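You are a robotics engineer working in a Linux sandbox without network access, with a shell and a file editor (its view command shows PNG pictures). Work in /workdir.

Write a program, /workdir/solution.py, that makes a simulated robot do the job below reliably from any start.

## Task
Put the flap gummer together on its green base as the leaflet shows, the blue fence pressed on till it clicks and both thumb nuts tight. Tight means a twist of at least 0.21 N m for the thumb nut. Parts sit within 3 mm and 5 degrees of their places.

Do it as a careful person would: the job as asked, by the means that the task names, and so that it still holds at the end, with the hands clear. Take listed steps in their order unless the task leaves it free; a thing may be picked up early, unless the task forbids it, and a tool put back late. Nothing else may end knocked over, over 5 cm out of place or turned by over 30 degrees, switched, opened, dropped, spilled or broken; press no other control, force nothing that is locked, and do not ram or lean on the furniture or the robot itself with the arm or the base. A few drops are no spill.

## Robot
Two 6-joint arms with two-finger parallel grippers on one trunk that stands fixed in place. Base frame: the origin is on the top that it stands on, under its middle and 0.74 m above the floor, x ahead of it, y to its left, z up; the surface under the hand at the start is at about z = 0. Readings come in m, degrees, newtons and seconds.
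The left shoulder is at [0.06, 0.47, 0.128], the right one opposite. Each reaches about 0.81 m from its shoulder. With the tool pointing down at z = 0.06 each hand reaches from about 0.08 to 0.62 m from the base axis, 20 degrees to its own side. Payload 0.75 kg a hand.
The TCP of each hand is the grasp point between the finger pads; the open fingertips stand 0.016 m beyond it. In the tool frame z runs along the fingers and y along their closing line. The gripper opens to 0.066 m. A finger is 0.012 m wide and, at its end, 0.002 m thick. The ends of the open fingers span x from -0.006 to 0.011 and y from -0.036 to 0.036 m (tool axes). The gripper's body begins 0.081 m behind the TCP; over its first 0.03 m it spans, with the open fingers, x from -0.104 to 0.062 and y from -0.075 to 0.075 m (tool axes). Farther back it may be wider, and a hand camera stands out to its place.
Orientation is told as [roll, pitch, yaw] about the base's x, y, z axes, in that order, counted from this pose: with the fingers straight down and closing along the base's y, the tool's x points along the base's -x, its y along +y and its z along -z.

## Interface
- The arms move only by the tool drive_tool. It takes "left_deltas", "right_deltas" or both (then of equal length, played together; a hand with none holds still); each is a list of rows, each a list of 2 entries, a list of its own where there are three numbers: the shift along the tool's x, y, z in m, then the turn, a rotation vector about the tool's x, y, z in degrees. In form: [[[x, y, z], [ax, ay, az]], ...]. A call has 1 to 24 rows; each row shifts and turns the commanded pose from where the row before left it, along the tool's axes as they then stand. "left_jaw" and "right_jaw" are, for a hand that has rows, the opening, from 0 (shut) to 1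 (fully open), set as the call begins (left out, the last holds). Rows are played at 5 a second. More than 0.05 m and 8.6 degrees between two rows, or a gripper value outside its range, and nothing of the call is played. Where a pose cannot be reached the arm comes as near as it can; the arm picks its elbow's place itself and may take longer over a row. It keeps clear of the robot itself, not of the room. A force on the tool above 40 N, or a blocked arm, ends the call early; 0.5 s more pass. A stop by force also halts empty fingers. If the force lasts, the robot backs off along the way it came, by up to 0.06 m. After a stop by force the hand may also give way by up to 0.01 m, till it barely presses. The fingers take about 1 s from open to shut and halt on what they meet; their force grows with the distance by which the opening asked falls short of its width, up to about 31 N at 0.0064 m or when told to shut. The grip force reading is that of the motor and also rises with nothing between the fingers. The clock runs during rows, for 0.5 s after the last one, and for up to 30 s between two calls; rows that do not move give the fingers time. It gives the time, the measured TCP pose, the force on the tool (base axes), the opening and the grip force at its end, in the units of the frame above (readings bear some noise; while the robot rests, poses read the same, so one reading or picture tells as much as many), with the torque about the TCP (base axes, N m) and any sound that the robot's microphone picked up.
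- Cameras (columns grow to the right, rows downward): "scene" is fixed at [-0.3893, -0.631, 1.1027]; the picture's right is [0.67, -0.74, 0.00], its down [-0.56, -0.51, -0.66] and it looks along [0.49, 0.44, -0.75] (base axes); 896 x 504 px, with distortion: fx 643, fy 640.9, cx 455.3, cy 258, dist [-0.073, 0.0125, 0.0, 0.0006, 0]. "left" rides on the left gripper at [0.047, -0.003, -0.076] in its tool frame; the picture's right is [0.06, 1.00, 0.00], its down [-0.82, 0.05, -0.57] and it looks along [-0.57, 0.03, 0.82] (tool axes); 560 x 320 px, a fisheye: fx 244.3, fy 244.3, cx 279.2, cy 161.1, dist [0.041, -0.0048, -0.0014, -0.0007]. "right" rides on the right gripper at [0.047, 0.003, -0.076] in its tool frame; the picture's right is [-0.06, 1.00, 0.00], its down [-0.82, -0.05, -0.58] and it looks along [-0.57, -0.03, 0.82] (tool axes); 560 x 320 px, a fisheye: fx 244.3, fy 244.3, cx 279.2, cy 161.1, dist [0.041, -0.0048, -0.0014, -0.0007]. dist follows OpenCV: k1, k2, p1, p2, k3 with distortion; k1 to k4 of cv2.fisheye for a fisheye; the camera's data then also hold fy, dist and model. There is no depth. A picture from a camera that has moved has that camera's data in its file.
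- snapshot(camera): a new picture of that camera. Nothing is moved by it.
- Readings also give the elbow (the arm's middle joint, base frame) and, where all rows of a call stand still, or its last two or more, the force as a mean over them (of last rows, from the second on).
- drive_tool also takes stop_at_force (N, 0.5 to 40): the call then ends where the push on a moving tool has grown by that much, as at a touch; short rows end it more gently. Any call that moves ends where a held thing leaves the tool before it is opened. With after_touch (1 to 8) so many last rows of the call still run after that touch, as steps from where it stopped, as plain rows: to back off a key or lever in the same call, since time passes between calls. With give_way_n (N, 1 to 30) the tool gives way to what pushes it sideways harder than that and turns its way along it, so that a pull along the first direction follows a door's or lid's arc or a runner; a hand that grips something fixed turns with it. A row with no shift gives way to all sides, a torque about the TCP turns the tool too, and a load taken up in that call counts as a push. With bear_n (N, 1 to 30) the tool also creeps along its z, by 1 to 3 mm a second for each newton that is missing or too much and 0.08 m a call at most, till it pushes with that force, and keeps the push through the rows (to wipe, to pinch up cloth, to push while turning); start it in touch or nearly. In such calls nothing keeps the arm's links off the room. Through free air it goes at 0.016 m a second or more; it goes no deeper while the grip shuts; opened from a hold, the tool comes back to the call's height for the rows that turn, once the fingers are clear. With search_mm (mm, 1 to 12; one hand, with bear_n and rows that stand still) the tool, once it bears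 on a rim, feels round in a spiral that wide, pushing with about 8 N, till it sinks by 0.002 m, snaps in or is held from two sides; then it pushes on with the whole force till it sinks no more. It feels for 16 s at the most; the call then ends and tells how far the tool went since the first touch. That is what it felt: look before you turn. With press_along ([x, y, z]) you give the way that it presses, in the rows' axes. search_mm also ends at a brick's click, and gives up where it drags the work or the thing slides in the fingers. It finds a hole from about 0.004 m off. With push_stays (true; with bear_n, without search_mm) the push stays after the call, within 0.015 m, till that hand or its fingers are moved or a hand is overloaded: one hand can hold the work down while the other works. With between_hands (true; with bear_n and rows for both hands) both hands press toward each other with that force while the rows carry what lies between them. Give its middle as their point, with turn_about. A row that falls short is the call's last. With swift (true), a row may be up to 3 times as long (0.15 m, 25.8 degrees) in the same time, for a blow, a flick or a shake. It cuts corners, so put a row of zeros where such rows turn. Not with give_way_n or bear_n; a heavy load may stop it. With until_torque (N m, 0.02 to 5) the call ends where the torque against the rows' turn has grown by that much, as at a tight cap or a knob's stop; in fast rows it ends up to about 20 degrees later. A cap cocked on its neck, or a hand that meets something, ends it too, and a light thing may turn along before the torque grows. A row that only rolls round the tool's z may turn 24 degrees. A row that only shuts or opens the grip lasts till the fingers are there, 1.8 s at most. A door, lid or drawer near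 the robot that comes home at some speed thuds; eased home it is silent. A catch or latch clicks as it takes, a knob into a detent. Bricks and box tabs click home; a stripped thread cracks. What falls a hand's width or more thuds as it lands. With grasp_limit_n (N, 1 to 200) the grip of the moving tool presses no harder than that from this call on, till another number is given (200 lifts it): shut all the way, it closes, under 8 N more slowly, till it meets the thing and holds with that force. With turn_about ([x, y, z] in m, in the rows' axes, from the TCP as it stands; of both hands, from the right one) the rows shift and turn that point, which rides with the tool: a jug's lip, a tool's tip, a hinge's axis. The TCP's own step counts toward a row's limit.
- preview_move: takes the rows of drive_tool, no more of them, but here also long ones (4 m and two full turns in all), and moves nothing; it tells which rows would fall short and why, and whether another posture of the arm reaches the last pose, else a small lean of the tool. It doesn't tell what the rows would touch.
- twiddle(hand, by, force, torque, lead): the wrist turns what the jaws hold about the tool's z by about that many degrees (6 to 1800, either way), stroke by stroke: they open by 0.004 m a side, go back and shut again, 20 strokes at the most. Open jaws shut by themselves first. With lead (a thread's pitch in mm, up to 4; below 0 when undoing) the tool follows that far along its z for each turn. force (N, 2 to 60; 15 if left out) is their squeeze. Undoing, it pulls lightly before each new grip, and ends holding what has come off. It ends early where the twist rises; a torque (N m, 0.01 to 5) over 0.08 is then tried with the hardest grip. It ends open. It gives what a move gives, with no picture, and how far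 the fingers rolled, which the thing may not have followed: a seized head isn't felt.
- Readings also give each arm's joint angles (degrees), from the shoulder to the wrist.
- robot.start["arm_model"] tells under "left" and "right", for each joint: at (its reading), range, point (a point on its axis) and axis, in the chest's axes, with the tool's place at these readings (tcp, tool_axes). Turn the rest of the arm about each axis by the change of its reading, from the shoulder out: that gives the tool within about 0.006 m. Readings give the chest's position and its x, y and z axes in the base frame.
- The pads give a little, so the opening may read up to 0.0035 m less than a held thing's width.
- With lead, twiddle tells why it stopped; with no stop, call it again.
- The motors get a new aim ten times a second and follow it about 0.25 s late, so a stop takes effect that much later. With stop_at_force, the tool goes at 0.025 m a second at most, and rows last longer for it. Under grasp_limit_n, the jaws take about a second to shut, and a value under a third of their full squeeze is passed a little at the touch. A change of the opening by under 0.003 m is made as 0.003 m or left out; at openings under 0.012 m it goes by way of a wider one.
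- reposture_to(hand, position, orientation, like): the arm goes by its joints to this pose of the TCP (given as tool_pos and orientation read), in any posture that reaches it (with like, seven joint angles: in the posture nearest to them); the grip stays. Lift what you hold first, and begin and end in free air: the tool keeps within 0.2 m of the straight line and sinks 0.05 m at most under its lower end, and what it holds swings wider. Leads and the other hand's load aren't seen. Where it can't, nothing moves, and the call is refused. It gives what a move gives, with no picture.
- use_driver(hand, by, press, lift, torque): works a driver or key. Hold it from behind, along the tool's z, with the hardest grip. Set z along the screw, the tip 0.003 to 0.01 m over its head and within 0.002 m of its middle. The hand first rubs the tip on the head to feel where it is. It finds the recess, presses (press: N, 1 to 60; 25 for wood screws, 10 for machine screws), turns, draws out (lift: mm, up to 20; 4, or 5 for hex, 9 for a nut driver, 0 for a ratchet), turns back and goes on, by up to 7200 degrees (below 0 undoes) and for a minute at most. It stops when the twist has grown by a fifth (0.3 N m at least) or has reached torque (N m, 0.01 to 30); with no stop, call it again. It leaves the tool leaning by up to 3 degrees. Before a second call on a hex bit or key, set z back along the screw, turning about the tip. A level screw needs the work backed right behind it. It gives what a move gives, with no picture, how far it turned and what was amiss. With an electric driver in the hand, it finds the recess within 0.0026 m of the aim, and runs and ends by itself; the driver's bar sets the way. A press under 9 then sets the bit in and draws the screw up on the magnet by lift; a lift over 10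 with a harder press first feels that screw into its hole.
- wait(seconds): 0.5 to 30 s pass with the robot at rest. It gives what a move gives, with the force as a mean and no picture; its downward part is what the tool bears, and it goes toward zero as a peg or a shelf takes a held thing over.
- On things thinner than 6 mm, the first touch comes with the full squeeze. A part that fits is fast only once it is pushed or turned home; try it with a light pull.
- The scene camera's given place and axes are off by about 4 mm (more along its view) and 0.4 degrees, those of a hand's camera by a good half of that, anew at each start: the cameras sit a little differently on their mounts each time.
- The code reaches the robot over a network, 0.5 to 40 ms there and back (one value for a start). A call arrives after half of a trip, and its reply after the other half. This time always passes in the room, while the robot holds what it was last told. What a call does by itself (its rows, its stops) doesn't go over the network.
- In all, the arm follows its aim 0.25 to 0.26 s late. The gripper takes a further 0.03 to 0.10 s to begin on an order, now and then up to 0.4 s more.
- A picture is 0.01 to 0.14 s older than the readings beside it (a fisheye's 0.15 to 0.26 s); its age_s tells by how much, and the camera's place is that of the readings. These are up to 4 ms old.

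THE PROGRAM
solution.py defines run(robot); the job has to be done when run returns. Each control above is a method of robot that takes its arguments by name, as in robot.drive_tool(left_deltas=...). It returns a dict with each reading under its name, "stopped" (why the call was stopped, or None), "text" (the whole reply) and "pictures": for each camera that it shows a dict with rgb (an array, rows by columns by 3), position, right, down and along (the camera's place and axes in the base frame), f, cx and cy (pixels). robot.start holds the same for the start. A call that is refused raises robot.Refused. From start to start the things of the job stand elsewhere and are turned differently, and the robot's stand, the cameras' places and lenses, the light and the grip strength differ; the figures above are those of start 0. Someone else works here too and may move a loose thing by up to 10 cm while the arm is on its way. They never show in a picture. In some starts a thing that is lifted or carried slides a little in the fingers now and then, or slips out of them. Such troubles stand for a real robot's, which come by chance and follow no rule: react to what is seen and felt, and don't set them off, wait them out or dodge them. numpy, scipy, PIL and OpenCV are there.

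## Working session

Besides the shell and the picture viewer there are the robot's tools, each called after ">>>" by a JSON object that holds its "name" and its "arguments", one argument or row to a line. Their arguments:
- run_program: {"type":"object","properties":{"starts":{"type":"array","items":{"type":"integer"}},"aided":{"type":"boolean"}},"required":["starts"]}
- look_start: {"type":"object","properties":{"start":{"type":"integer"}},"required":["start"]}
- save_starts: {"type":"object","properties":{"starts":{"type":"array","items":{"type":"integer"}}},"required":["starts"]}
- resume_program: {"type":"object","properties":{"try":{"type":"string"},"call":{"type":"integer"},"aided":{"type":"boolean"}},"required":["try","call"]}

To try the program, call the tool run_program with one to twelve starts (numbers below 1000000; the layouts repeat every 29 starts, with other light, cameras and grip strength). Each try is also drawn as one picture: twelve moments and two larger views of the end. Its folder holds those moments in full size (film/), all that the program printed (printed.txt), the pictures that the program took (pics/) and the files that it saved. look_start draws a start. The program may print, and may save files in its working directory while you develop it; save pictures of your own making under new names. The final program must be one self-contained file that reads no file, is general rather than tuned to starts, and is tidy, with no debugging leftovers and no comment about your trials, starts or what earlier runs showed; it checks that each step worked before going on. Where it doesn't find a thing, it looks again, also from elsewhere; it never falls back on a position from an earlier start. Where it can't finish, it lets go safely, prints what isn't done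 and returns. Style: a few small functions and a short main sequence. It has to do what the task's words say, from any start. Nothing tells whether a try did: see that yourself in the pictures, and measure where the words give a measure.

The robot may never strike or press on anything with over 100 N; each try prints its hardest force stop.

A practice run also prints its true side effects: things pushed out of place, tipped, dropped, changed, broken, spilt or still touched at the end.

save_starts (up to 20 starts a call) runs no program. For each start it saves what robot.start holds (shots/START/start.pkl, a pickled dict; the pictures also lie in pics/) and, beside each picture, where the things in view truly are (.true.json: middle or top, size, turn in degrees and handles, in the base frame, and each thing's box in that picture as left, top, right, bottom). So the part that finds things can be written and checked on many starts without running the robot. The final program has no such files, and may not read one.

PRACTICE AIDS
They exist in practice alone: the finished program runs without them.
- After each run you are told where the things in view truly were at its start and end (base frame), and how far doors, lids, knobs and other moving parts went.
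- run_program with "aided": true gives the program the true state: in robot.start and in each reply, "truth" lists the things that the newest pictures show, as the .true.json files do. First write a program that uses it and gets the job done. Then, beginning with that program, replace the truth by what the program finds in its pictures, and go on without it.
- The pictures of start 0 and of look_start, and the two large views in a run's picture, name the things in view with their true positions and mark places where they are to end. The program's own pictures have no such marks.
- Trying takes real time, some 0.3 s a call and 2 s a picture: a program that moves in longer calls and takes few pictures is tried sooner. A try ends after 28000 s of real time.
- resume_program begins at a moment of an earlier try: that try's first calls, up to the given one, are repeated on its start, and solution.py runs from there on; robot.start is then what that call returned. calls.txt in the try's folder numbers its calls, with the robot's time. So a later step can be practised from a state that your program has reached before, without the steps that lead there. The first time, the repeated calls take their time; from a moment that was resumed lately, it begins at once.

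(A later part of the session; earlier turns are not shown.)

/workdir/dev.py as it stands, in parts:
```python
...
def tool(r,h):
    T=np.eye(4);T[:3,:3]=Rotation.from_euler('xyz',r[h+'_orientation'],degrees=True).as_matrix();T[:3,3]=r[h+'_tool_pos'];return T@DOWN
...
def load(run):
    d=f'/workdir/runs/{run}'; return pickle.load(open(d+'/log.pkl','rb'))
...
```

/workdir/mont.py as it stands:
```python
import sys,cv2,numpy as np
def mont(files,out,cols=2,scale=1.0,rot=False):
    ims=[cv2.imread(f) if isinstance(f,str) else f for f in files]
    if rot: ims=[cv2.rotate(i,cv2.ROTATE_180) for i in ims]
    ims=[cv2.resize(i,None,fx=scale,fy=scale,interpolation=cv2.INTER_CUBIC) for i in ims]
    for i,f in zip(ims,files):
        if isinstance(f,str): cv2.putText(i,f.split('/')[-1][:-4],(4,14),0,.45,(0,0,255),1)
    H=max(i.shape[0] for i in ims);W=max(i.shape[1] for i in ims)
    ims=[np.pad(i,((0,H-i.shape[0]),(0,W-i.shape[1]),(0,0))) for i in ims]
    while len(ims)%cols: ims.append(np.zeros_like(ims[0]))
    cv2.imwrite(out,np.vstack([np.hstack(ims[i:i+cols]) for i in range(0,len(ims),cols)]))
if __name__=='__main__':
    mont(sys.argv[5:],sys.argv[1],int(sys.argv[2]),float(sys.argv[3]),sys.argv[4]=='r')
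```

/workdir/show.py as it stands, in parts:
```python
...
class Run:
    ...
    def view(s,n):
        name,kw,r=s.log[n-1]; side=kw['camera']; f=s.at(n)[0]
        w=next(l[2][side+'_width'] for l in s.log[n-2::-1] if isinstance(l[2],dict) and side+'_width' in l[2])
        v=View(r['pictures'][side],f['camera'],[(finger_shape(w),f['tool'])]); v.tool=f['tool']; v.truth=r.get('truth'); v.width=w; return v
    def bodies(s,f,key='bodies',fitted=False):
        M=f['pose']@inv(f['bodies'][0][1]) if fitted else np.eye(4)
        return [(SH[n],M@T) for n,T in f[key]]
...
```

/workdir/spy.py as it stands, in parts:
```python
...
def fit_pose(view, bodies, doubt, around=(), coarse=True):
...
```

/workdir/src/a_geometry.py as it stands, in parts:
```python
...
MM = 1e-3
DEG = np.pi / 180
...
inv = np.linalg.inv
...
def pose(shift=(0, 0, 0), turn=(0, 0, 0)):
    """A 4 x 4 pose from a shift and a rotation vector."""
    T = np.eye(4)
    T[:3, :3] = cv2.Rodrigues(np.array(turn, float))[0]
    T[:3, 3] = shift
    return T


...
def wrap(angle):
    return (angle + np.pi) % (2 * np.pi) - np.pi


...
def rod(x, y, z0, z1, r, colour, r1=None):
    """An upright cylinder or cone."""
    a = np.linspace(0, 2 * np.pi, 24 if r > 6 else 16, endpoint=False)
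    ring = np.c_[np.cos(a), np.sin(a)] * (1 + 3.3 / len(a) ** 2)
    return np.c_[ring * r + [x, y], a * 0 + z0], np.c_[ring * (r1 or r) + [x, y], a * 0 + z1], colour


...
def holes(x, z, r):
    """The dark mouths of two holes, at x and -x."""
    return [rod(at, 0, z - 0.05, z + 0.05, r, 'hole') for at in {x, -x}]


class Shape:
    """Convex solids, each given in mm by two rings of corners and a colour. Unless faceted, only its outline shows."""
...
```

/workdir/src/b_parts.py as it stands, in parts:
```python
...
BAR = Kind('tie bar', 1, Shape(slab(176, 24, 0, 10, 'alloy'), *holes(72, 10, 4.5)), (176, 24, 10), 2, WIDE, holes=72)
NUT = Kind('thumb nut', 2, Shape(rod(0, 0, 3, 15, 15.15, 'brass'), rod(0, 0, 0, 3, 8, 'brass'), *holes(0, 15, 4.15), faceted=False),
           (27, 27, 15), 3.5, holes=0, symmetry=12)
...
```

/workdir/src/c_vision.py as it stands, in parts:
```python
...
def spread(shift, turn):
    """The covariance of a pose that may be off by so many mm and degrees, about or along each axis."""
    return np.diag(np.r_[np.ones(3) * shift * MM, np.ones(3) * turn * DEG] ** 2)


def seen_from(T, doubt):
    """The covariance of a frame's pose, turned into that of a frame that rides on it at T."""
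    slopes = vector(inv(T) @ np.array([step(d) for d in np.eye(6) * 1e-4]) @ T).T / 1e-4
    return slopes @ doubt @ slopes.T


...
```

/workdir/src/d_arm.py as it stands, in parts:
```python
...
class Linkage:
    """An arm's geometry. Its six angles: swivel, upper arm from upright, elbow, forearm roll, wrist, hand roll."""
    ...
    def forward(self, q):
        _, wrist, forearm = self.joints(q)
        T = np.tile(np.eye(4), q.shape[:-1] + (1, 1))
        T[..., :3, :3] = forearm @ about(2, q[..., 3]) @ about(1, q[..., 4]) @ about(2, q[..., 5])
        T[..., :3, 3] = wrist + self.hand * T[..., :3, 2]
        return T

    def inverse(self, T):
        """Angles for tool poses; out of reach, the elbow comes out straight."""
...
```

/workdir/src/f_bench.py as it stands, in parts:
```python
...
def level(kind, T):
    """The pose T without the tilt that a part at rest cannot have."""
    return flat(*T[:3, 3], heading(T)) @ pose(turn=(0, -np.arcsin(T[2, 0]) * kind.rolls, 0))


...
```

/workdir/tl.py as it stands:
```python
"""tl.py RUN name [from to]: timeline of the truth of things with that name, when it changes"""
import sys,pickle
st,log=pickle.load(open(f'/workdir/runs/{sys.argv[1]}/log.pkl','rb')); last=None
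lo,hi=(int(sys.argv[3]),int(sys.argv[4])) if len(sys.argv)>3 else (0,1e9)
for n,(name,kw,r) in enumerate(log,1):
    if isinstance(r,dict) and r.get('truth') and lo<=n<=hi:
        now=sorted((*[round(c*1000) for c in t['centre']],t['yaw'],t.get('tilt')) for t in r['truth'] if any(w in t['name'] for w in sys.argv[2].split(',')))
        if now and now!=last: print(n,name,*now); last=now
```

```bash
cd /workdir; grep -v '^$' runs/019_start22/printed.txt | grep -v "trim\|  base\|follow\|!!" | cut -c1-260
```

```text
 672 MOVE thumb nut right score -3.3 relay grip [1.0 0.0 19.5 | 0.0 0.0 0.0] from [376.2 -99.4 0.5 | 0.0 0.0 130.0] to [276.8 -21.6 0.0 | 0.0 0.0 165.1]
 683    grasp miss [0.2 0.8 -1.7 | 0.5 0.6 0.1]
 684    width 30.0 [0.7 0.0 -1.3 | 0.0 0.8 0.0]
 686    held 0.73 80 [1.2 0.0 -2.3 | 0.1 1.3 -0.0]
 688    held 0.74 81 [1.0 -0.1 -2.2 | 0.0 1.2 -0.0]
 690    lowered -1 [1.1 1.6 -0.6 | 0.2 -0.1 0.4] F [-0.6, -0.1, 7.9] 
 693 MOVE thumb nut left score -0.0 seat grip [1.0 0.0 19.5 | 0.0 0.0 0.0] from [275.3 -22.9 0.9 | 0.0 0.0 165.5] to [328.0 219.1 111.0 | 0.0 0.0 90.2]
 703    grasp miss [-0.8 -0.3 -0.3 | -0.1 0.1 0.1]
 704    width 30.0 [-0.8 0.0 -0.4 | 0.0 0.1 0.0]
 706    held 0.80 82 [-2.2 0.0 1.3 | -0.0 0.4 0.0]
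 709    held 0.69 71 [-2.0 0.1 1.3 | -0.0 0.5 0.0]
 709   over entry [0.6 0.9 26.0 | -0.0 0.2 -0.1]
 711    held 0.56 57 [-1.8 0.1 1.2 | -0.0 0.6 0.0]
 711   over entry [-0.4 1.5 4.9 | 0.1 0.1 0.1]
 713   dipped [0.1 0.2 -2.7 | 0.6 -0.7 0.0] F [-4.1, 3.4, 5.6] 
 714    lowered -1 [-0.1 0.1 8.4 | -0.7 0.5 -0.0] F [-0.5, -0.5, 9.5] 
 715       bear 6 {'search_mm': 3} F [-1.0, 1.1, -1.3] {'stopped': 'stopped in row 4 (left hand): it sank and bears again, or is held from two sides; the commanded pose is now the measured one', 'the left tool went since the first touch': [0.0002, 0.0023, -0.0
 715   caught 0 [2.1 -0.1 -1.5 | -0.3 1.3 -0.3] F [-1.0, 1.1, -1.3] {'stopped': 'stopped in row 4 (left hand): it sank and bears again, or is held from two sides; the commanded pose is now the measured one', 'the left tool went since the first touch': [0.0002,
 716    lowered -4 [2.3 -0.1 -1.5 | -0.4 0.2 0.3] F [-3.0, 5.7, -0.2] 
 717    lowered -6 [2.3 -0.2 -1.6 | -0.2 -0.1 0.4] F [-7.5, 9.5, 3.8] 
 718    lowered -9 [2.3 -0.2 -1.6 | -0.2 -0.1 -0.0] F [-2.8, 6.1, 11.7] 
 719 relaxed q5 -135.6 lag [ 0.  -0.8 -0.7  0.   0.1 -0. ] T 0.04 w 30.0 F [-1.8, 0.7, -5.8]  ([(0.126, 116.0)], [([0.331, 0.149], -90.0)])
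 721  turned 275 q5 139.4 lag [ 0.1 -0.8 -0.4  0.  -0.4  0.6] T 0.02 w 29.6 F [0.0, -0.3, 0.9]  ([(0.127, -163.0)], [([0.331, 0.149], -90.0)])
 724   nut 0.88 [-0.3 1.0 7.2 | -0.2 0.0 0.0] in tool [-1.   0.7 21.1]
 725   aim [-0.8 1.5 4.4 | -0.4 -0.5 0.2]
 727  turned 278 q5 139.3 lag [ 0.3 -0.9 -0.2  0.2 -0.   0.7] T 0.1 w 29.3 F [2.3, -4.4, 0.1]  ([(0.125, -80.0)], [([0.331, 0.149], -90.0)])
 730   nut 0.79 [-0.2 0.7 6.5 | -0.2 -0.0 -0.0] in tool [ 1.2  0.1 25.4]
 731   aim [-0.1 -0.4 4.5 | -0.5 -0.3 -0.0]
 733  turned 280 q5 139.7 lag [-0.2  0.1 -0.3  0.2 -0.1  0.3] T 0.09 w 29.6 F [-1.4, 2.1, 2.0]  ([(0.124, 2.0)], [([0.331, 0.149], -90.0)])
 736   nut 0.87 [-0.2 0.8 5.5 | -0.2 -0.0 0.0] in tool [-0.1 -0.6 23.1]
 737   aim [-1.7 0.1 3.1 | -0.3 -0.3 0.1]
 739  turned 279 q5 139.2 lag [ 0.2 -0.1 -0.2  0.1  0.1  0.8] T 0.08 w 30.0 F [0.1, -2.3, 3.7]  ([(0.123, 83.0)], [([0.331, 0.149], -90.0)])
 742   nut 0.84 [-0.3 0.8 4.5 | -0.2 0.0 -0.0] in tool [ 1.1  0.4 22.4]
 743   aim [-0.8 0.3 2.2 | -0.4 -0.2 0.2]
 745  turned 280 q5 139.4 lag [-0.1 -0.2 -0.1 -0.  -0.1  0.6] T 0.11 w 29.3 F [0.9, 0.1, 2.7]  ([(0.122, 163.0)], [([0.331, 0.149], -90.0)])
 748   nut 0.85 [-0.2 0.6 3.6 | -0.2 0.0 0.0] in tool [ 0.4 -0.8 21.6]
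 749   aim [-0.6 -0.8 1.6 | -0.1 0.1 0.0]
 751  turned 279 q5 139.7 lag [ 0.2 -0.2 -0.3  0.2 -0.   0.3] T 0.1 w 29.6 F [-2.1, -1.0, 0.2]  ([(0.121, -115.0)], [([0.331, 0.149], -90.0)])
 754   nut 0.80 [-0.2 0.8 2.6 | -0.2 -0.0 0.0] in tool [ 1.6 -0.3 21.5]
 755   aim [-0.4 1.1 1.7 | -0.3 -0.0 0.1]
 757  turned 279 q5 139.6 lag [-0.1 -0.3 -0.2  0.1 -0.1  0.4] T 0.1 w 30.0 F [0.7, -1.1, 0.6]  ([(0.12, -34.0)], [([0.332, 0.15], -90.0)])
 760   nut 0.64 [-0.4 0.3 1.9 | -0.1 -0.0 -0.0] in tool [ 0.8 -0.5 21.1]
 762  turned 131 q5 -8.9 lag [-0.  -0.3 -0.3  0.  -0.   0. ] T -0.11 w 29.6 F [1.6, -0.2, 0.5] {'stopped': 'stopped in row 10 (left hand): the torque grew by the amount asked; the commanded pose is now the  ([(0.12, -168.0)], [([0.332, 0.15], -90.0)])
 765   nut 0.70 [-0.2 0.4 1.4 | -0.1 0.0 -0.0] in tool [ 0.3 -0.2 21.3]
 767  turned 10 q5 -130.0 lag [-0.  -0.3 -0.3  0.  -0.   0.1] T 0.0 w 29.3 F [-0.4, 0.9, -0.7] {'stopped': 'stopped in row 5 (left hand): the torque grew by the amount asked; the commanded pose is now the  ([(0.12, -169.0)], [([0.332, 0.15], -90.0)])
 770   nut 0.67 [-0.2 0.4 1.4 | -0.1 0.0 -0.0] in tool [ 0.6 -0.3 21.5]
 771   aim [-0.8 0.2 1.5 | -0.0 -0.2 0.0]
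 773  turned 11 q5 -129.4 lag [-0.  -0.3 -0.3  0.  -0.   0. ] T -0.04 w 29.3 F [-0.6, 1.3, -2.4] {'stopped': 'stopped in row 5 (left hand): the torque grew by the amount asked; the commanded pose is now the  ([(0.12, -169.0)], [([0.332, 0.15], -90.0)])
 776   nut 0.70 [-0.2 0.5 1.3 | -0.1 0.0 -0.0] in tool [ 0.7  0.1 21.5]
 777   aim [-0.1 0.2 1.6 | -0.1 0.0 -0.0]
 779 undo q5 -142.4 lag [ 0.3 -0.2 -0.2 -0.1 -0.2 -0.2] T -0.23 w 30.0 F [-1.1, 1.1, 0.9]  ([(0.12, -167.0)], [([0.332, 0.15], -90.0)])
 780 undo q5 -145.3 lag [ 0.3 -0.1 -0.2 -0.2 -0.2 -0.3] T -0.23 w 30.0 F [0.4, -1.6, 6.4]  ([(0.12, -164.0)], [([0.332, 0.15], -90.0)])
 781 undo q5 -148.4 lag [ 0.3 -0.1 -0.2 -0.2 -0.2 -0.3] T -0.27 w 30.0 F [-1.6, 0.7, 0.9]  ([(0.12, -161.0)], [([0.332, 0.15], -90.0)])
 782 undo q5 -151.6 lag [ 0.4 -0.1 -0.2 -0.2 -0.2 -0. ] T -0.19 w 30.0 F [0.3, -2.6, 4.7]  ([(0.12, -158.0)], [([0.332, 0.15], -90.0)])
 783 undo q5 -154.6 lag [ 0.3 -0.1 -0.2 -0.1 -0.1 -0.1] T -0.23 w 30.0 F [-0.9, -0.3, 1.8]  ([(0.12, -155.0)], [([0.332, 0.15], -90.0)])
 787   check base 0.76 part 0.77 0.85 70 [-0.3 -0.5 2.2 | -0.2 -0.0 -0.6]
 787 MOVE thumb nut left score -11.6 relay grip [-4.8 0.0 20.1 | 0.0 -34.0 0.0] from [61.9 76.6 0.0 | 0.0 0.0 0.1] to [461.0 125.0 0.0 | -0.0 -0.0 -113.7]
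 797    grasp miss [-0.4 0.1 0.0 | 0.4 -0.3 -0.3]
 798    width 29.6 [-0.3 0.0 -0.4 | 0.0 -0.2 0.0]
 800    held 0.69 62 [-0.8 0.1 -0.6 | 0.0 1.6 -0.0]
 802    held 0.97 87 [-0.8 0.1 -0.6 | 0.0 1.6 -0.0]
 804    lowered -1 [-0.7 0.4 0.6 | -0.1 0.2 0.0] F [0.5, 1.5, 3.0] 
 805    lowered -4 [-0.5 0.8 0.5 | 0.1 0.1 -0.1] F [-0.8, 0.8, 4.3] 
 806    lowered -6 [-0.2 1.1 0.3 | 0.2 -0.1 -0.0] F [0.1, 2.0, 7.7] 
 809 MOVE thumb nut left score -0.0 seat grip [1.0 0.0 19.5 | 0.0 0.0 0.0] from [462.0 124.8 1.8 | -0.0 -0.0 -113.8] to [328.6 75.0 111.0 | 0.0 0.0 90.2]
 819    grasp miss [0.8 -0.0 1.7 | -0.1 0.1 -0.1]
 820    width 29.3 [0.7 0.0 1.2 | 0.0 0.1 0.0]
 822    held 0.93 96 [-0.5 0.1 2.4 | -0.0 0.1 -0.0]
 825    held 0.53 58 [-0.5 0.1 2.4 | -0.1 0.1 -0.0]
 825   over entry [-1.1 0.3 25.0 | -0.1 -0.3 -0.3]
 827    held 0.53 59 [-0.6 0.1 2.5 | -0.1 0.2 -0.0]
 827   over entry [-0.4 0.6 3.4 | 0.1 -0.1 -0.0]
 828   dipped [-0.6 0.1 -2.6 | 0.6 -0.5 0.0] F [-2.5, 4.6, 3.7] 
 829    lowered -1 [-1.3 -0.8 8.4 | -0.8 0.8 -0.0] F [2.8, -4.0, 6.8] 
 830    lowered -4 [-1.3 -0.9 8.4 | -0.6 1.1 0.1] F [-1.7, 2.2, 14.4] 
 831       bear 6 {'search_mm': 3} F [1.2, -2.2, 2.6] {'stopped': 'stopped in row 4 (left hand): it sank and bears again, or is held from two sides; the commanded pose is now the measured one', 'the left tool went since the first touch': [-0.0008, 0.0026, -0.0
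 831   caught 0 [1.4 0.3 -1.6 | -0.2 0.6 -0.1] F [1.2, -2.2, 2.6] {'stopped': 'stopped in row 4 (left hand): it sank and bears again, or is held from two sides; the commanded pose is now the measured one', 'the left tool went since the first touch': [-0.0008, 
 832    lowered -4 [1.5 0.2 -1.4 | 0.0 0.0 -0.2] F [-4.7, 8.1, -4.8] 
 833    lowered -7 [1.5 0.3 -1.5 | 0.0 -0.2 -0.1] F [-0.6, 1.4, 6.2] 
 834    lowered -9 [1.4 0.2 -1.6 | -0.2 0.0 -0.1] F [-1.0, 1.4, 10.1] 
 835 relaxed q5 -147.6 lag [ 0.  -1.1 -0.7 -0.1  0.1  0. ] T 0.0 w 29.3 F [1.1, -0.1, -5.0]  ([(0.126, 16.0), (0.12, -155.0)], [([0.332, 0.15], -90.0)])
 837  turned 287 q5 139.6 lag [ 0.2 -1.  -0.4  0.  -0.1  0.4] T 0.06 w 29.3 F [-0.4, -0.9, -2.3]  ([(0.128, 88.0), (0.12, -155.0)], [([0.332, 0.15], -90.0)])
 840   nut 0.81 [-0.3 0.3 7.0 | -0.1 0.0 -0.0] in tool [-0.2 -0.4 23.9]
 841   aim [-0.7 0.1 6.3 | -0.4 -0.5 -0.0]
 843  turned 279 q5 139.3 lag [ 0.2  0.  -0.7  0.2 -0.2  0.7] T 0.05 w 29.6 F [-3.5, 2.2, 1.5]  ([(0.125, 170.0), (0.12, -155.0)], [([0.332, 0.15], -90.0)])
 846   nut 0.78 [-0.2 0.1 6.3 | -0.0 0.0 0.0] in tool [-0.9  2.1 26.7]
 847   aim [-0.4 0.9 1.5 | -0.4 -0.2 0.0]
 849  turned 279 q5 139.4 lag [-0.2 -0.3 -0.3  0.3 -0.   0.6] T 0.12 w 30.0 F [-1.7, 2.2, 0.4]  ([(0.124, -110.0), (0.12, -155.0)], [([0.332, 0.15], -90.0)])
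 852   nut 0.83 [-0.3 0.0 5.6 | -0.0 0.1 -0.0] in tool [ 0.5 -0.1 21.3]
 854  turned 280 q5 139.7 lag [-0.1 -0.3 -0.4  0.1  0.2  0.3] T 0.11 w 29.3 F [1.2, -1.4, -0.1]  ([(0.123, -30.0), (0.12, -155.0)], [([0.332, 0.15], -90.0)])
 857   nut 0.83 [-0.3 0.1 4.5 | -0.0 0.0 0.0] in tool [ 0.4 -0.6 21.8]
 858   aim [0.8 0.3 0.2 | 0.1 -0.2 0.1]
 860  turned 279 q5 139.7 lag [ 0.1 -0.4 -0.4  0.3  0.2  0.3] T 0.08 w 29.3 F [-1.2, -0.8, 0.5]  ([(0.122, 56.0), (0.12, -155.0)], [([0.332, 0.15], -90.0)])
 863   nut 0.77 [-0.3 -0.4 3.6 | 0.0 0.0 -0.0] in tool [ 2.1  0.3 20.3]
 865  turned 279 q5 139.4 lag [ 0.3 -0.5 -0.4  0.2 -0.1  0.6] T 0.13 w 30.0 F [-1.0, -3.0, 0.8]  ([(0.121, 137.0), (0.12, -155.0)], [([0.332, 0.15], -90.0)])
 868   nut 0.81 [-0.3 0.1 2.4 | 0.0 0.0 0.0] in tool [ 0.7  0.6 20.8]
 870  turned 279 q5 139.8 lag [ 0.3 -0.6 -0.2  0.  -0.2  0.2] T 0.13 w 30.0 F [1.2, -4.8, 1.2]  ([(0.12, -143.0), (0.12, -155.0)], [([0.332, 0.15], -90.0)])
 873   nut 0.70 [-0.4 0.1 2.0 | -0.0 0.0 -0.0] in tool [ 1.5  0.2 19.5]
 875  turned 279 q5 139.7 lag [ 0.3 -0.7 -0.4  0.2 -0.3  0.3] T 0.14 w 29.3 F [-2.8, 2.0, -0.1]  ([(0.119, -62.0), (0.12, -155.0)], [([0.332, 0.15], -90.0)])
 878   nut 0.69 [-0.5 0.3 1.3 | -0.0 0.0 -0.0] in tool [ 1.1  0.5 20.3]
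 880  turned 182 q5 42.8 lag [-0.  -0.4 -0.3 -0.1 -0.1  0. ] T -0.25 w 29.3 F [0.6, -2.3, 0.9] {'stopped': 'stopped in row 13 (left hand): the torque grew by the amount asked; the commanded pose is now the  ([(0.119, 127.0), (0.12, -154.0)], [([0.332, 0.15], -
 883   nut 0.70 [-0.4 0.0 0.9 | -0.0 0.0 -0.0] in tool [ 2.  -0.1 19.9]
 885  turned 3 q5 -137.2 lag [-0.  -0.4 -0.3 -0.1 -0.1  0. ] T -0.29 w 29.3 F [1.4, -2.8, -0.6] {'stopped': 'stopped in row 3 (left hand): the torque grew by the amount asked; the commanded pose is now the  ([(0.119, 125.0), (0.12, -154.0)], [([0.332, 0.15], -
 888   nut 0.69 [-0.4 0.2 0.8 | -0.0 0.0 -0.0] in tool [ 1.8  0.3 19.8]
 890  turned 14 q5 -125.9 lag [-0.  -0.4 -0.3 -0.1 -0.1  0. ] T -0.1 w 29.3 F [2.0, -1.4, 2.1] {'stopped': 'stopped in row 6 (left hand): the torque grew by the amount asked; the commanded pose is now the m ([(0.119, 115.0), (0.12, -154.0)], [([0.332, 0.15], -
 893   nut 0.68 [-0.4 0.2 0.2 | -0.0 0.0 -0.0] in tool [ 0.5 -0.1 20.3]
 895  turned 59 q5 -81.3 lag [ 1.  -0.4 -0.2  0.4 -0.5  1.3] T 0.14 w 26.2 F [-4.9, 2.2, -0.3]  ([(0.119, 111.0), (0.12, -154.0)], [([0.332, 0.15], -90.0)])
 898   nut 0.64 [-0.5 0.4 0.3 | -0.0 -0.0 -0.0] in tool [ 1.4  0.6 20.6]
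 900  turned 59 q5 -80.9 lag [ 1.  -0.3 -0.3  0.4 -0.5  0.9] T 0.07 w 26.2 F [-3.3, -1.1, 3.4]  ([(0.119, 109.0), (0.12, -154.0)], [([0.332, 0.15], -90.0)])
 903   nut 0.70 [-0.5 0.4 0.5 | -0.0 -0.0 0.0] in tool [ 0.6 -0.7 20.2]
 905  turned 58 q5 -81.9 lag [-0.3 -0.3 -0.4 -0.3  0.4  1.9] T 0.43 w 29.6 F [0.9, -1.8, 0.1]  ([(0.119, 107.0), (0.12, -154.0)], [([0.332, 0.15], -90.0)])
 908   nut 0.66 [-0.4 0.2 0.6 | -0.0 -0.0 0.0] in tool [ 2.3  1.7 20.2]
 909   aim [-0.6 -0.4 6.4 | -0.5 -0.5 0.5]
 914   check base 0.67 part 0.80 0.89 69 [-0.6 0.7 -0.2 | 1.7 0.1 0.3]
                                                                                                                                                                                                                                                                    
```

```bash
cd /workdir && cat > lag2.py <<'E'
from dev import *
rows=[]
for run in ['017_start22','017_start6','017_start1','017_start12']:
    st,log=load(run); L={h:Linkage(st,h) for h in('left','right')}; cmd={}
    for n,(name,kw,r) in enumerate(log,1):
        if not isinstance(r,dict) or name=='snapshot': continue
        h=kw.get('hand') or ('left' if 'left_deltas' in kw else 'right')
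        if name=='reposture_to': cmd[h]=tool({h+'_orientation':kw['orientation'],h+'_tool_pos':kw['position']},h); continue
        if name!='drive_tool' or r['stopped'] or 'bear_n' in kw or any('reach' in k for k in r): cmd.pop(h,None); continue
        if h not in cmd: continue
        for d,a in kw[h+'_deltas']: cmd[h]=cmd[h]@pose(d,np.array(a)*DEG)
        q=L[h].inverse(tool(r,h)); c=L[h].inverse(cmd[h]); T=L[h].forward(q); Ts=L[h].forward(q+np.eye(6)*1e-5)
        J=np.c_[(Ts[:,:3,3]-T[:3,3]),Rotation.from_matrix(Ts[:,:3,:3]@T[:3,:3].T).as_rotvec()]/1e-5
        tau=J@np.r_[r[h+'_contact_force'],r[h+'_wrist_torque']]
        rows.append((run[-2:]+h[0],q,wrap(c-q)/DEG,tau,r[h+'_contact_force'][2]))
who=np.array([r[0] for r in rows]); q,lag,tau=(np.array([r[k] for r in rows]) for k in(1,2,3))
up,fo=np.sin(q[:,1]),np.sin(q[:,1]+q[:,2])
for j in range(6):
  for w in [None,*sorted(set(who))] if j in(1,2) else [None]:
    m=(who==w) if w else who!=''
    if m.sum()<30: continue
    A=np.c_[up*0+1,up,fo,tau[:,j]][m]; y=lag[m,j]; x=np.linalg.lstsq(A,y,rcond=None)[0]; e=y-A@x
    print(j,w,m.sum(),x.round(2),'sd lag %.2f res %.2f'%(y.std(),e.std()))
E
python lag2.py
```

```text
0 None 1357 [-0.17  0.07  0.18 -0.32] sd lag 0.26 res 0.24
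1 None 1357 [ 0.45 -0.35 -1.2  -0.26] sd lag 0.68 res 0.55
1 12l 111 [-1.7  -0.69  1.05 -0.33] sd lag 0.85 res 0.63
1 12r 48 [ 1.22  0.   -1.92 -0.19] sd lag 0.49 res 0.41
1 22l 355 [ 0.42 -0.2  -1.21 -0.27] sd lag 0.62 res 0.48
1 22r 81 [-0.91 -0.04  0.2  -0.23] sd lag 0.67 res 0.60
1 t1l 240 [ 1.07 -0.29 -1.86 -0.26] sd lag 0.65 res 0.50
1 t1r 138 [-0.18  0.1  -0.52 -0.21] sd lag 0.65 res 0.56
1 t6l 262 [ 0.33 -0.46 -1.15 -0.26] sd lag 0.67 res 0.52
1 t6r 122 [ 2.11 -0.88 -2.74 -0.23] sd lag 0.75 res 0.60
2 None 1357 [ 0.33 -0.17 -0.9  -0.25] sd lag 0.60 res 0.49
2 12l 111 [-0.89  0.4   0.12 -0.31] sd lag 0.61 res 0.41
2 12r 48 [ 0.27 -0.58 -0.79 -0.27] sd lag 0.62 res 0.37
2 22l 355 [ 0.28  0.01 -0.9  -0.29] sd lag 0.44 res 0.29
2 22r 81 [ 1.13 -1.55 -1.57 -0.19] sd lag 0.76 res 0.57
2 t1l 240 [ 0.5   0.17 -1.12 -0.27] sd lag 0.49 res 0.38
2 t1r 138 [ 1.98 -1.01 -2.67 -0.22] sd lag 0.73 res 0.55
2 t6l 262 [ 0.59  0.17 -1.27 -0.29] sd lag 0.53 res 0.35
2 t6r 122 [-1.35  0.3   0.93 -0.21] sd lag 0.53 res 0.42
3 None 1357 [-0.1  -0.06  0.11 -0.1 ] sd lag 0.20 res 0.20
4 None 1357 [-0.04  0.05  0.04 -0.05] sd lag 0.38 res 0.38
5 None 1357 [ 0.07  0.07 -0.08 -4.17] sd lag 0.37 res 0.30
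```

```bash
cd /workdir && cat > nutfit3.py <<'E'
from show import *
pairs=[]
for run in ['017_start22','017_start6','017_start1','018_start22','019_start22']:
    R=Run(run); last=None
    for f in R.fits:
        if f['bodies'][0][0]!='thumb nut': continue
        if f['who'][1]=='follow': last=f; held=0
        elif f['who'][0]=='check_hold' and last is not None and f['n']!=held:
            v1,v2=R.view(last['n']),R.view(f['n'])
            side=R.log[f['n']-1][1]['camera']
            k=next(i for i in range(last['n'],f['n']) if R.log[i][1].get(side+'_jaw')==0)
            move=inv(tool(R.log[last['n']-2][2],side))@tool(R.log[k][2],side)
            pairs.append((run,f['n'],v1,last,v2,f,move,R)); held=f['n']
def shape(r,z0): return Shape(rod(0,0,z0,15,r,'brass'),rod(0,0,0,z0,8,'brass'),*holes(0,15,4.15),faceted=False)
for par in [(15.15,3),(15.15,3.6),(15.15,4.2),(15.0,3)]:
    sh=shape(*par); out=[]
    for run,n,v1,f1,v2,f2,move,R in pairs:
        a=fit_pose(v1,[(sh,level(NUT,f1['pose']))],spread(3,.7),R.bodies(f1,'around'),False); a=fit_pose(v1,[(sh,a.pose)],spread(3,.7),R.bodies(f1,'around'),False)
        h=inv(v1.tool@move)@a.pose; h[1,3]=0
        b=fit_pose(v2,[(sh,v2.tool@h)],seen_from(h,spread([2,.3,2],[.3,1.5,.3])),R.bodies(f2,'around'),False); b=fit_pose(v2,[(sh,b.pose)],seen_from(h,spread([2,.3,2],[.3,1.5,.3])),R.bodies(f2,'around'),False)
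        out.append([*((inv(v2.tool)@b.pose-h)[[0,2],3]/MM),a.share,b.share])
    print(par,np.median(out,0).round(2),np.std(out,0).round(2)); print(np.array(out).T[:2].round(1))
E
python nutfit3.py
```

```text
(15.15, 3) [-0.7   0.53  0.73  0.82] [0.74 0.94 0.04 0.15]
[[-0.2 -0.2 -1.3 -0.7 -0.7  0.3 -0.5 -1.3 -0.4 -1.  -0.7 -0.5 -1.5 -1.  -1.5 -0.8 -0.7 -1.8 -1.2 -1.   0.5 -0.6 -0.2 -0.1  0.5  0.3 -2.  -1.5 -1.6  0.3 -0.5 -1.5 -0.4
  -1.2  1.   0.4 -1.7 -1.2 -0.9  0.4 -0.3 -1.7 -1.2 -1.8]
 [-0.7 -1.   1.4  0.7  0.8 -0.6  0.   1.1 -0.2  0.4 -1.4 -1.6  1.4  0.8  1.4  0.7  0.5  2.   1.5  1.2 -0.8  0.8  0.3  0.3 -0.7 -0.4  0.6  0.1  0.1 -0.   0.6  1.6  0.2
   1.3 -1.2 -0.6  2.   1.6  1.3 -0.5 -0.   1.6  1.   1.7]]
(15.15, 3.6) [-0.4  -0.18  0.74  0.81] [0.62 0.75 0.05 0.15]
[[-0.2 -0.1 -0.6 -0.6 -0.4  0.6 -0.3 -0.7  0.1 -0.5 -0.6 -0.3 -0.7 -0.4 -0.9  0.1  0.3 -1.  -0.5 -0.4  0.7  0.5  0.9  0.7  0.7  0.5 -1.4 -1.  -1.   0.4 -0.1 -0.8  0.1
  -0.8  0.9  0.5 -1.2 -0.8 -0.5  0.2 -0.2 -1.1 -0.8 -1. ]
 [-0.8 -1.   0.7  0.6  0.5 -0.9 -0.1  0.3 -0.8 -0.2 -1.4 -1.6  0.6  0.1  0.7 -0.5 -0.8  1.   0.6  0.5 -1.1 -0.4 -0.9 -0.7 -0.9 -0.5 -0.2 -0.5 -0.6 -0.4  0.1  0.9 -0.4
   0.8 -1.1 -0.6  1.3  1.1  0.7 -0.6 -0.1  0.9  0.6  0.7]]
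(15.15, 4.2) [ 0.29 -0.85  0.75  0.81] [0.5  0.59 0.04 0.15]
[[-0.2 -0.2  0.5  0.3  0.4  1.6  0.2  0.1  0.8  0.2 -0.3 -0.1  0.2  0.5 -0.   0.6  0.7  0.5  0.8  1.   0.9  0.7  1.1  0.6  0.5  0.3 -0.6 -0.4 -0.5  0.6  0.4  0.   0.9
   0.   1.1  0.7 -0.6 -0.2  0.2  0.6  0.2 -0.3 -0.2 -0.5]
 [-0.8 -1.  -0.8 -0.5 -0.6 -2.1 -0.8 -0.6 -1.7 -0.9 -1.8 -1.9 -0.6 -1.  -0.4 -1.1 -1.3 -0.9 -1.  -1.2 -1.3 -0.7 -1.1 -0.5 -0.7 -0.4 -1.1 -1.1 -1.2 -1.7 -0.9 -0.1 -1.4
  -0.2 -1.2 -0.7  0.6  0.4 -0.1 -1.8 -0.7  0.  -0.3  0.1]]
(15.0, 3) [-0.64  0.49  0.73  0.81] [0.71 0.92 0.03 0.14]
[[-0.2 -0.3 -1.2 -0.5 -0.6  0.3 -0.5 -1.3 -0.4 -0.9 -0.7 -0.5 -1.4 -0.9 -1.5 -0.8 -0.6 -1.7 -1.  -0.9  0.4 -0.6 -0.1 -0.1  0.6  0.3 -2.  -1.4 -1.5  0.2 -0.5 -1.5 -0.4
  -1.2  0.9  0.5 -1.6 -1.1 -0.8  0.2 -0.2 -1.7 -1.1 -1.7]
 [-0.7 -0.9  1.4  0.6  0.7 -0.5  0.1  1.2 -0.2  0.3 -1.4 -1.5  1.4  0.8  1.4  0.7  0.4  2.   1.4  1.2 -0.8  0.9  0.4  0.3 -0.8 -0.4  0.5 -0.   0.   0.1  0.7  1.6  0.2
   1.3 -1.1 -0.6  1.9  1.5  1.2 -0.4 -0.2  1.6  0.9  1.6]]
```

```bash
cd /workdir && sed -i "s/rod(0, 0, 3, 15, 15.15, 'brass'), rod(0, 0, 0, 3, 8, 'brass')/rod(0, 0, 3.6, 15, 15.15, 'brass'), rod(0, 0, 0, 3.6, 8, 'brass')/" src/b_parts.py; f(){ awk -v a=$2 -v b=$3 '($1+0>=a && $1+0<=b) || ($1+0==0 && p) {print; p=1; next} {p=0}' runs/$1/printed.txt | grep -v "trim\|follow\|!!\| bear \|  base " | sed 's/{.*since the first touch/{/' | cut -c1-170; }; f 017_start12 66 125; python tl.py 017_start12 pan 80 125
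```

```text
  75    grasp miss [-0.1 -0.5 1.7 | 0.6 -0.0 -0.1]
  76    width 51.1 [0.2 0.0 1.0 | 0.0 -0.1 0.0]
  78    held 1.00 150 [0.1 -0.0 1.5 | 0.2 0.3 -0.2]
  80    held 0.98 145 [0.0 -0.0 1.1 | 0.2 0.9 -0.1]
  80   over entry [-1.4 1.2 76.0 | 0.1 0.8 -0.2]
  82    held 1.00 150 [0.1 -0.0 0.8 | 0.2 0.2 -0.1]
  82   over entry [-1.3 -1.4 12.5 | -0.1 -0.4 0.1]
  84    held 1.00 151 [0.2 -0.0 0.7 | 0.2 0.1 -0.2]
  84   over entry [-1.8 -0.0 7.6 | -0.0 0.0 0.2]
  85   dipped [0.1 0.2 -3.0 | 0.4 -1.0 0.2] F [-2.1, 3.2, 2.5] 
  86    lowered -1 [-1.3 0.3 2.5 | -0.1 0.3 -0.5] F [2.6, -5.5, 2.5] 
  87    lowered -4 [-1.2 -0.1 2.0 | -0.1 0.3 -0.1] F [-1.9, 4.0, 8.9] 
  89   caught 0 [-2.1 -1.9 5.2 | -0.0 -0.2 -0.3] F [-3.6, 5.4, 8.1] 
  91   caught 1 [-0.7 0.4 3.9 | 0.1 -0.4 -0.1] F [-1.0, 2.9, 2.7] 
  92    lowered -1 [-1.4 0.0 2.0 | -0.2 0.2 -0.0] F [1.9, -4.6, 3.6] 
  93    lowered -4 [-1.5 -0.0 1.9 | -0.2 0.4 -0.1] F [0.3, -1.8, 11.1] 
  97   check base 0.83 part 1.00 0.94 112 [-2.8 0.3 2.9 | -0.1 0.9 -0.1]
  97 MOVE bearing block right score -7.3 relay grip [13.0 0.0 41.0 | 0.0 0.0 180.0] from [430.6 -84.0 0.5 | 0.0 0.0 47.2] to [413.2 -50.1 0.0 | 0.0 0.0 -81.3]
 105    grasp miss [-0.6 0.3 1.2 | 0.2 -0.2 -0.3]
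 106    width 17.4 [-1.2 0.0 0.3 | 0.0 -0.4 0.0]
 108    held 0.66 162 [-0.6 -0.0 0.3 | 0.1 -0.9 -0.1]
 110    held 0.63 156 [-0.6 -0.0 0.2 | 0.0 -0.9 -0.1]
 112    lowered -1 [1.1 0.3 -0.6 | -0.1 -0.0 -0.3] F [1.5, 0.2, 5.1] 
 115 MOVE bearing block left score -4.0 seat grip [22.2 0.0 40.7 | 0.0 20.0 0.0] from [413.7 -51.1 0.9 | 0.0 0.0 -81.6] to [267.3 71.3 12.0 | 0.0 0.0 -0.3]
80 snapshot (261, -2, 103, -90.0, 1)
81 drive_tool (263, -2, 40, -90.0, 1)
83 drive_tool (262, -2, 35, -90.0, 1)
85 drive_tool (261, -1, 26, -90.0, 2)
86 drive_tool (261, -2, 27, -90.0, 4)
87 drive_tool (262, -2, 26, -90.0, 3)
88 drive_tool (263, -2, 30, -90.0, 3)
89 drive_tool (263, -3, 28, -90.0, 1)
90 drive_tool (262, -1, 31, -90.0, 1)
91 drive_tool (261, -1, 27, -90.0, 1)
92 drive_tool (262, -2, 26, -90.0, 3)
```

```bash
cd /workdir && grep -h "check base\|MOVE\|^[a-z]" runs/017_start{22,6,1}/printed.txt | awk '/MOVE/{name=$3" "$4" "$5; next} /check base/{print name, $0; next} {print}' | cut -c1-150
```

```text
paste pan left  108   check base 0.90 part 1.00 0.85 122 [0.1 -0.7 0.6 | 0.1 0.0 -0.0]
the left arm stopped: stopped in row 7 (left hand): the held thing left the tool; the commanded pose is now the measured one
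bearing block left  164   check base 0.86 part 0.81 0.76 94 [-1.1 -0.7 0.1 | 0.2 1.9 -0.5]
bearing block left  223   check base 0.79 part 0.81 0.78 94 [-0.9 -0.4 0.1 | -0.1 1.7 -0.1]
gumming roller left  251   check base 0.46 part 0.22 0.04 30 [0.5 -1.8 -0.1 | -0.1 0.1 -10.7]
the left arm stopped: stopped in row 7 (left hand): the held thing left the tool; the commanded pose is now the measured one
feed board left  313   check base 0.84 part 0.91 0.87 259 [-0.9 -0.4 -0.6 | -0.7 0.3 0.2]
delivery board left  335   check base 0.89 part 0.99 0.92 227 [-0.9 -1.1 0.9 | 0.2 0.7 -0.1]
paper fence left  379   check base 0.57 part 0.92 0.88 143 [-0.1 -0.3 0.7 | -0.1 0.8 -0.3]
bearing block left  415   check base 0.83 part 0.94 0.43 110 [0.8 0.2 4.2 | -1.0 0.6 -0.1]
bearing block left  445   check base 0.77 part 0.64 0.72 78 [-0.2 0.5 2.2 | -0.5 -0.2 0.3]
rubber roller left  471   check base 0.70 part 0.40 0.93 103 [1.3 0.3 1.4 | 1.0 -0.9 0.2]
the bearing cap does not go onto its guides
bearing cap left  586   check base 0.81 part 0.66 0.83 91 [-1.2 0.7 0.4 | -0.8 1.2 -0.3]
bearing cap left  641   check base 0.62 part 0.81 0.86 113 [-0.5 0.5 -0.9 | -0.1 0.1 0.2]
tie bar left  672   check base 0.79 part 0.97 0.89 182 [-1.0 0.1 1.6 | 0.4 -1.4 0.1]
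thumb nut left  723   check base 0.71 part 0.79 0.89 140 [0.1 0.1 4.7 | -1.7 -3.3 -1.2]
thumb nut left  780   check base 0.75 part 0.90 0.89 160 [-0.4 0.3 5.8 | 1.4 4.3 1.9]
cpu 110 calls 782
paste pan left   89   check base 0.85 part 1.00 0.86 116 [-0.8 0.1 0.3 | 0.0 -0.3 0.1]
bearing block left  121   check base 0.89 part 0.83 0.76 100 [-0.4 -0.4 0.3 | 0.1 1.1 -0.1]
bearing block right  156   check base 0.86 part 0.77 0.82 96 [-0.7 0.2 0.0 | 0.0 0.7 0.4]
gumming roller left  183   check base 0.52 part 0.22 0.05 33 [1.6 -2.0 1.9 | -0.1 -1.4 -12.6]
feed board left  206   check base 0.85 part 0.74 0.69 183 [1.1 -0.5 1.5 | -0.3 -2.4 -0.4]
delivery board left  245   check base 0.84 part 1.00 0.95 245 [-1.0 -0.2 0.6 | 0.3 0.3 0.0]
paper fence left  293   check base 0.62 part 0.87 0.87 139 [-0.1 -0.3 0.6 | -0.2 0.6 -0.5]
bearing block left  328   check base 0.89 part 0.96 0.51 108 [0.9 0.4 1.7 | -0.1 -0.3 0.3]
the bearing block is not where it was
bearing block right  392   check base 0.84 part 0.87 0.56 110 [0.0 -0.2 0.7 | -0.0 -0.3 -0.0]
rubber roller left  419   check base 0.78 part 0.53 0.92 111 [-1.1 -1.3 0.8 | -1.2 0.2 0.6]
bearing cap left  466   check base 0.77 part 0.48 0.92 53 [0.3 -0.2 0.8 | 0.1 0.1 -0.6]
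bearing cap right  504   check base 0.81 part 0.78 0.88 111 [-0.0 -0.2 0.4 | 0.5 0.5 -0.5]
tie bar left  534   check base 0.87 part 0.99 0.94 179 [0.3 -0.9 0.6 | 0.7 0.6 0.0]
the left arm does not reach
cpu 94 calls 586
paste pan left   90   check base 0.90 part 1.00 0.80 121 [-0.9 0.4 -0.2 | 0.1 -0.3 0.1]
bearing block left  123   check base 0.88 part 0.86 0.79 93 [-1.5 -0.5 -0.5 | -0.2 1.5 0.2]
bearing block right  160   check base 0.85 part 0.78 0.84 82 [0.9 0.4 -0.3 | 0.1 -0.2 0.3]
gumming roller left  192   check base 0.78 part 0.86 0.93 44 [-1.0 -0.6 0.5 | 0.0 0.4 -0.9]
feed board left  217   check base 0.83 part 0.78 0.58 191 [0.1 0.1 -0.8 | -0.1 -0.0 -0.2]
delivery board left  244   check base 0.86 part 0.99 0.94 242 [-0.5 -0.5 0.2 | 0.1 0.4 -0.3]
the paper fence is not where it was
paper fence left  321   check base 0.86 part 0.85 0.95 133 [0.4 -0.1 -0.0 | -0.1 -0.4 -0.2]
bearing block left  362   check base 0.78 part 0.72 0.63 97 [-0.7 0.1 0.4 | 0.0 0.1 -0.4]
bearing block right  394   check base 0.91 part 0.79 0.89 95 [0.4 0.4 0.1 | -0.2 -0.8 0.0]
rubber roller left  419   check base 0.79 part 0.66 0.91 123 [-0.4 -0.3 0.3 | 0.9 -0.0 -0.7]
bearing cap left  447   check base 0.86 part 0.71 0.87 95 [-0.5 -0.9 -1.4 | 0.3 0.2 -0.6]
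bearing cap right  481   check base 0.87 part 0.85 0.92 119 [0.1 -0.8 -0.9 | 0.4 -1.1 -0.8]
tie bar left  508   check base 0.83 part 0.99 0.88 184 [-0.3 -0.3 -0.8 | -0.2 -0.6 0.3]
thumb nut left  560   check base 0.85 part 0.86 0.84 143 [-0.7 0.1 4.1 | 0.7 3.4 -1.3]
the right arm stopped: stopped in row 15 (right hand): the held thing left the tool; the commanded pose is now the measured one
the left arm does not reach
cpu 84 calls 604
```

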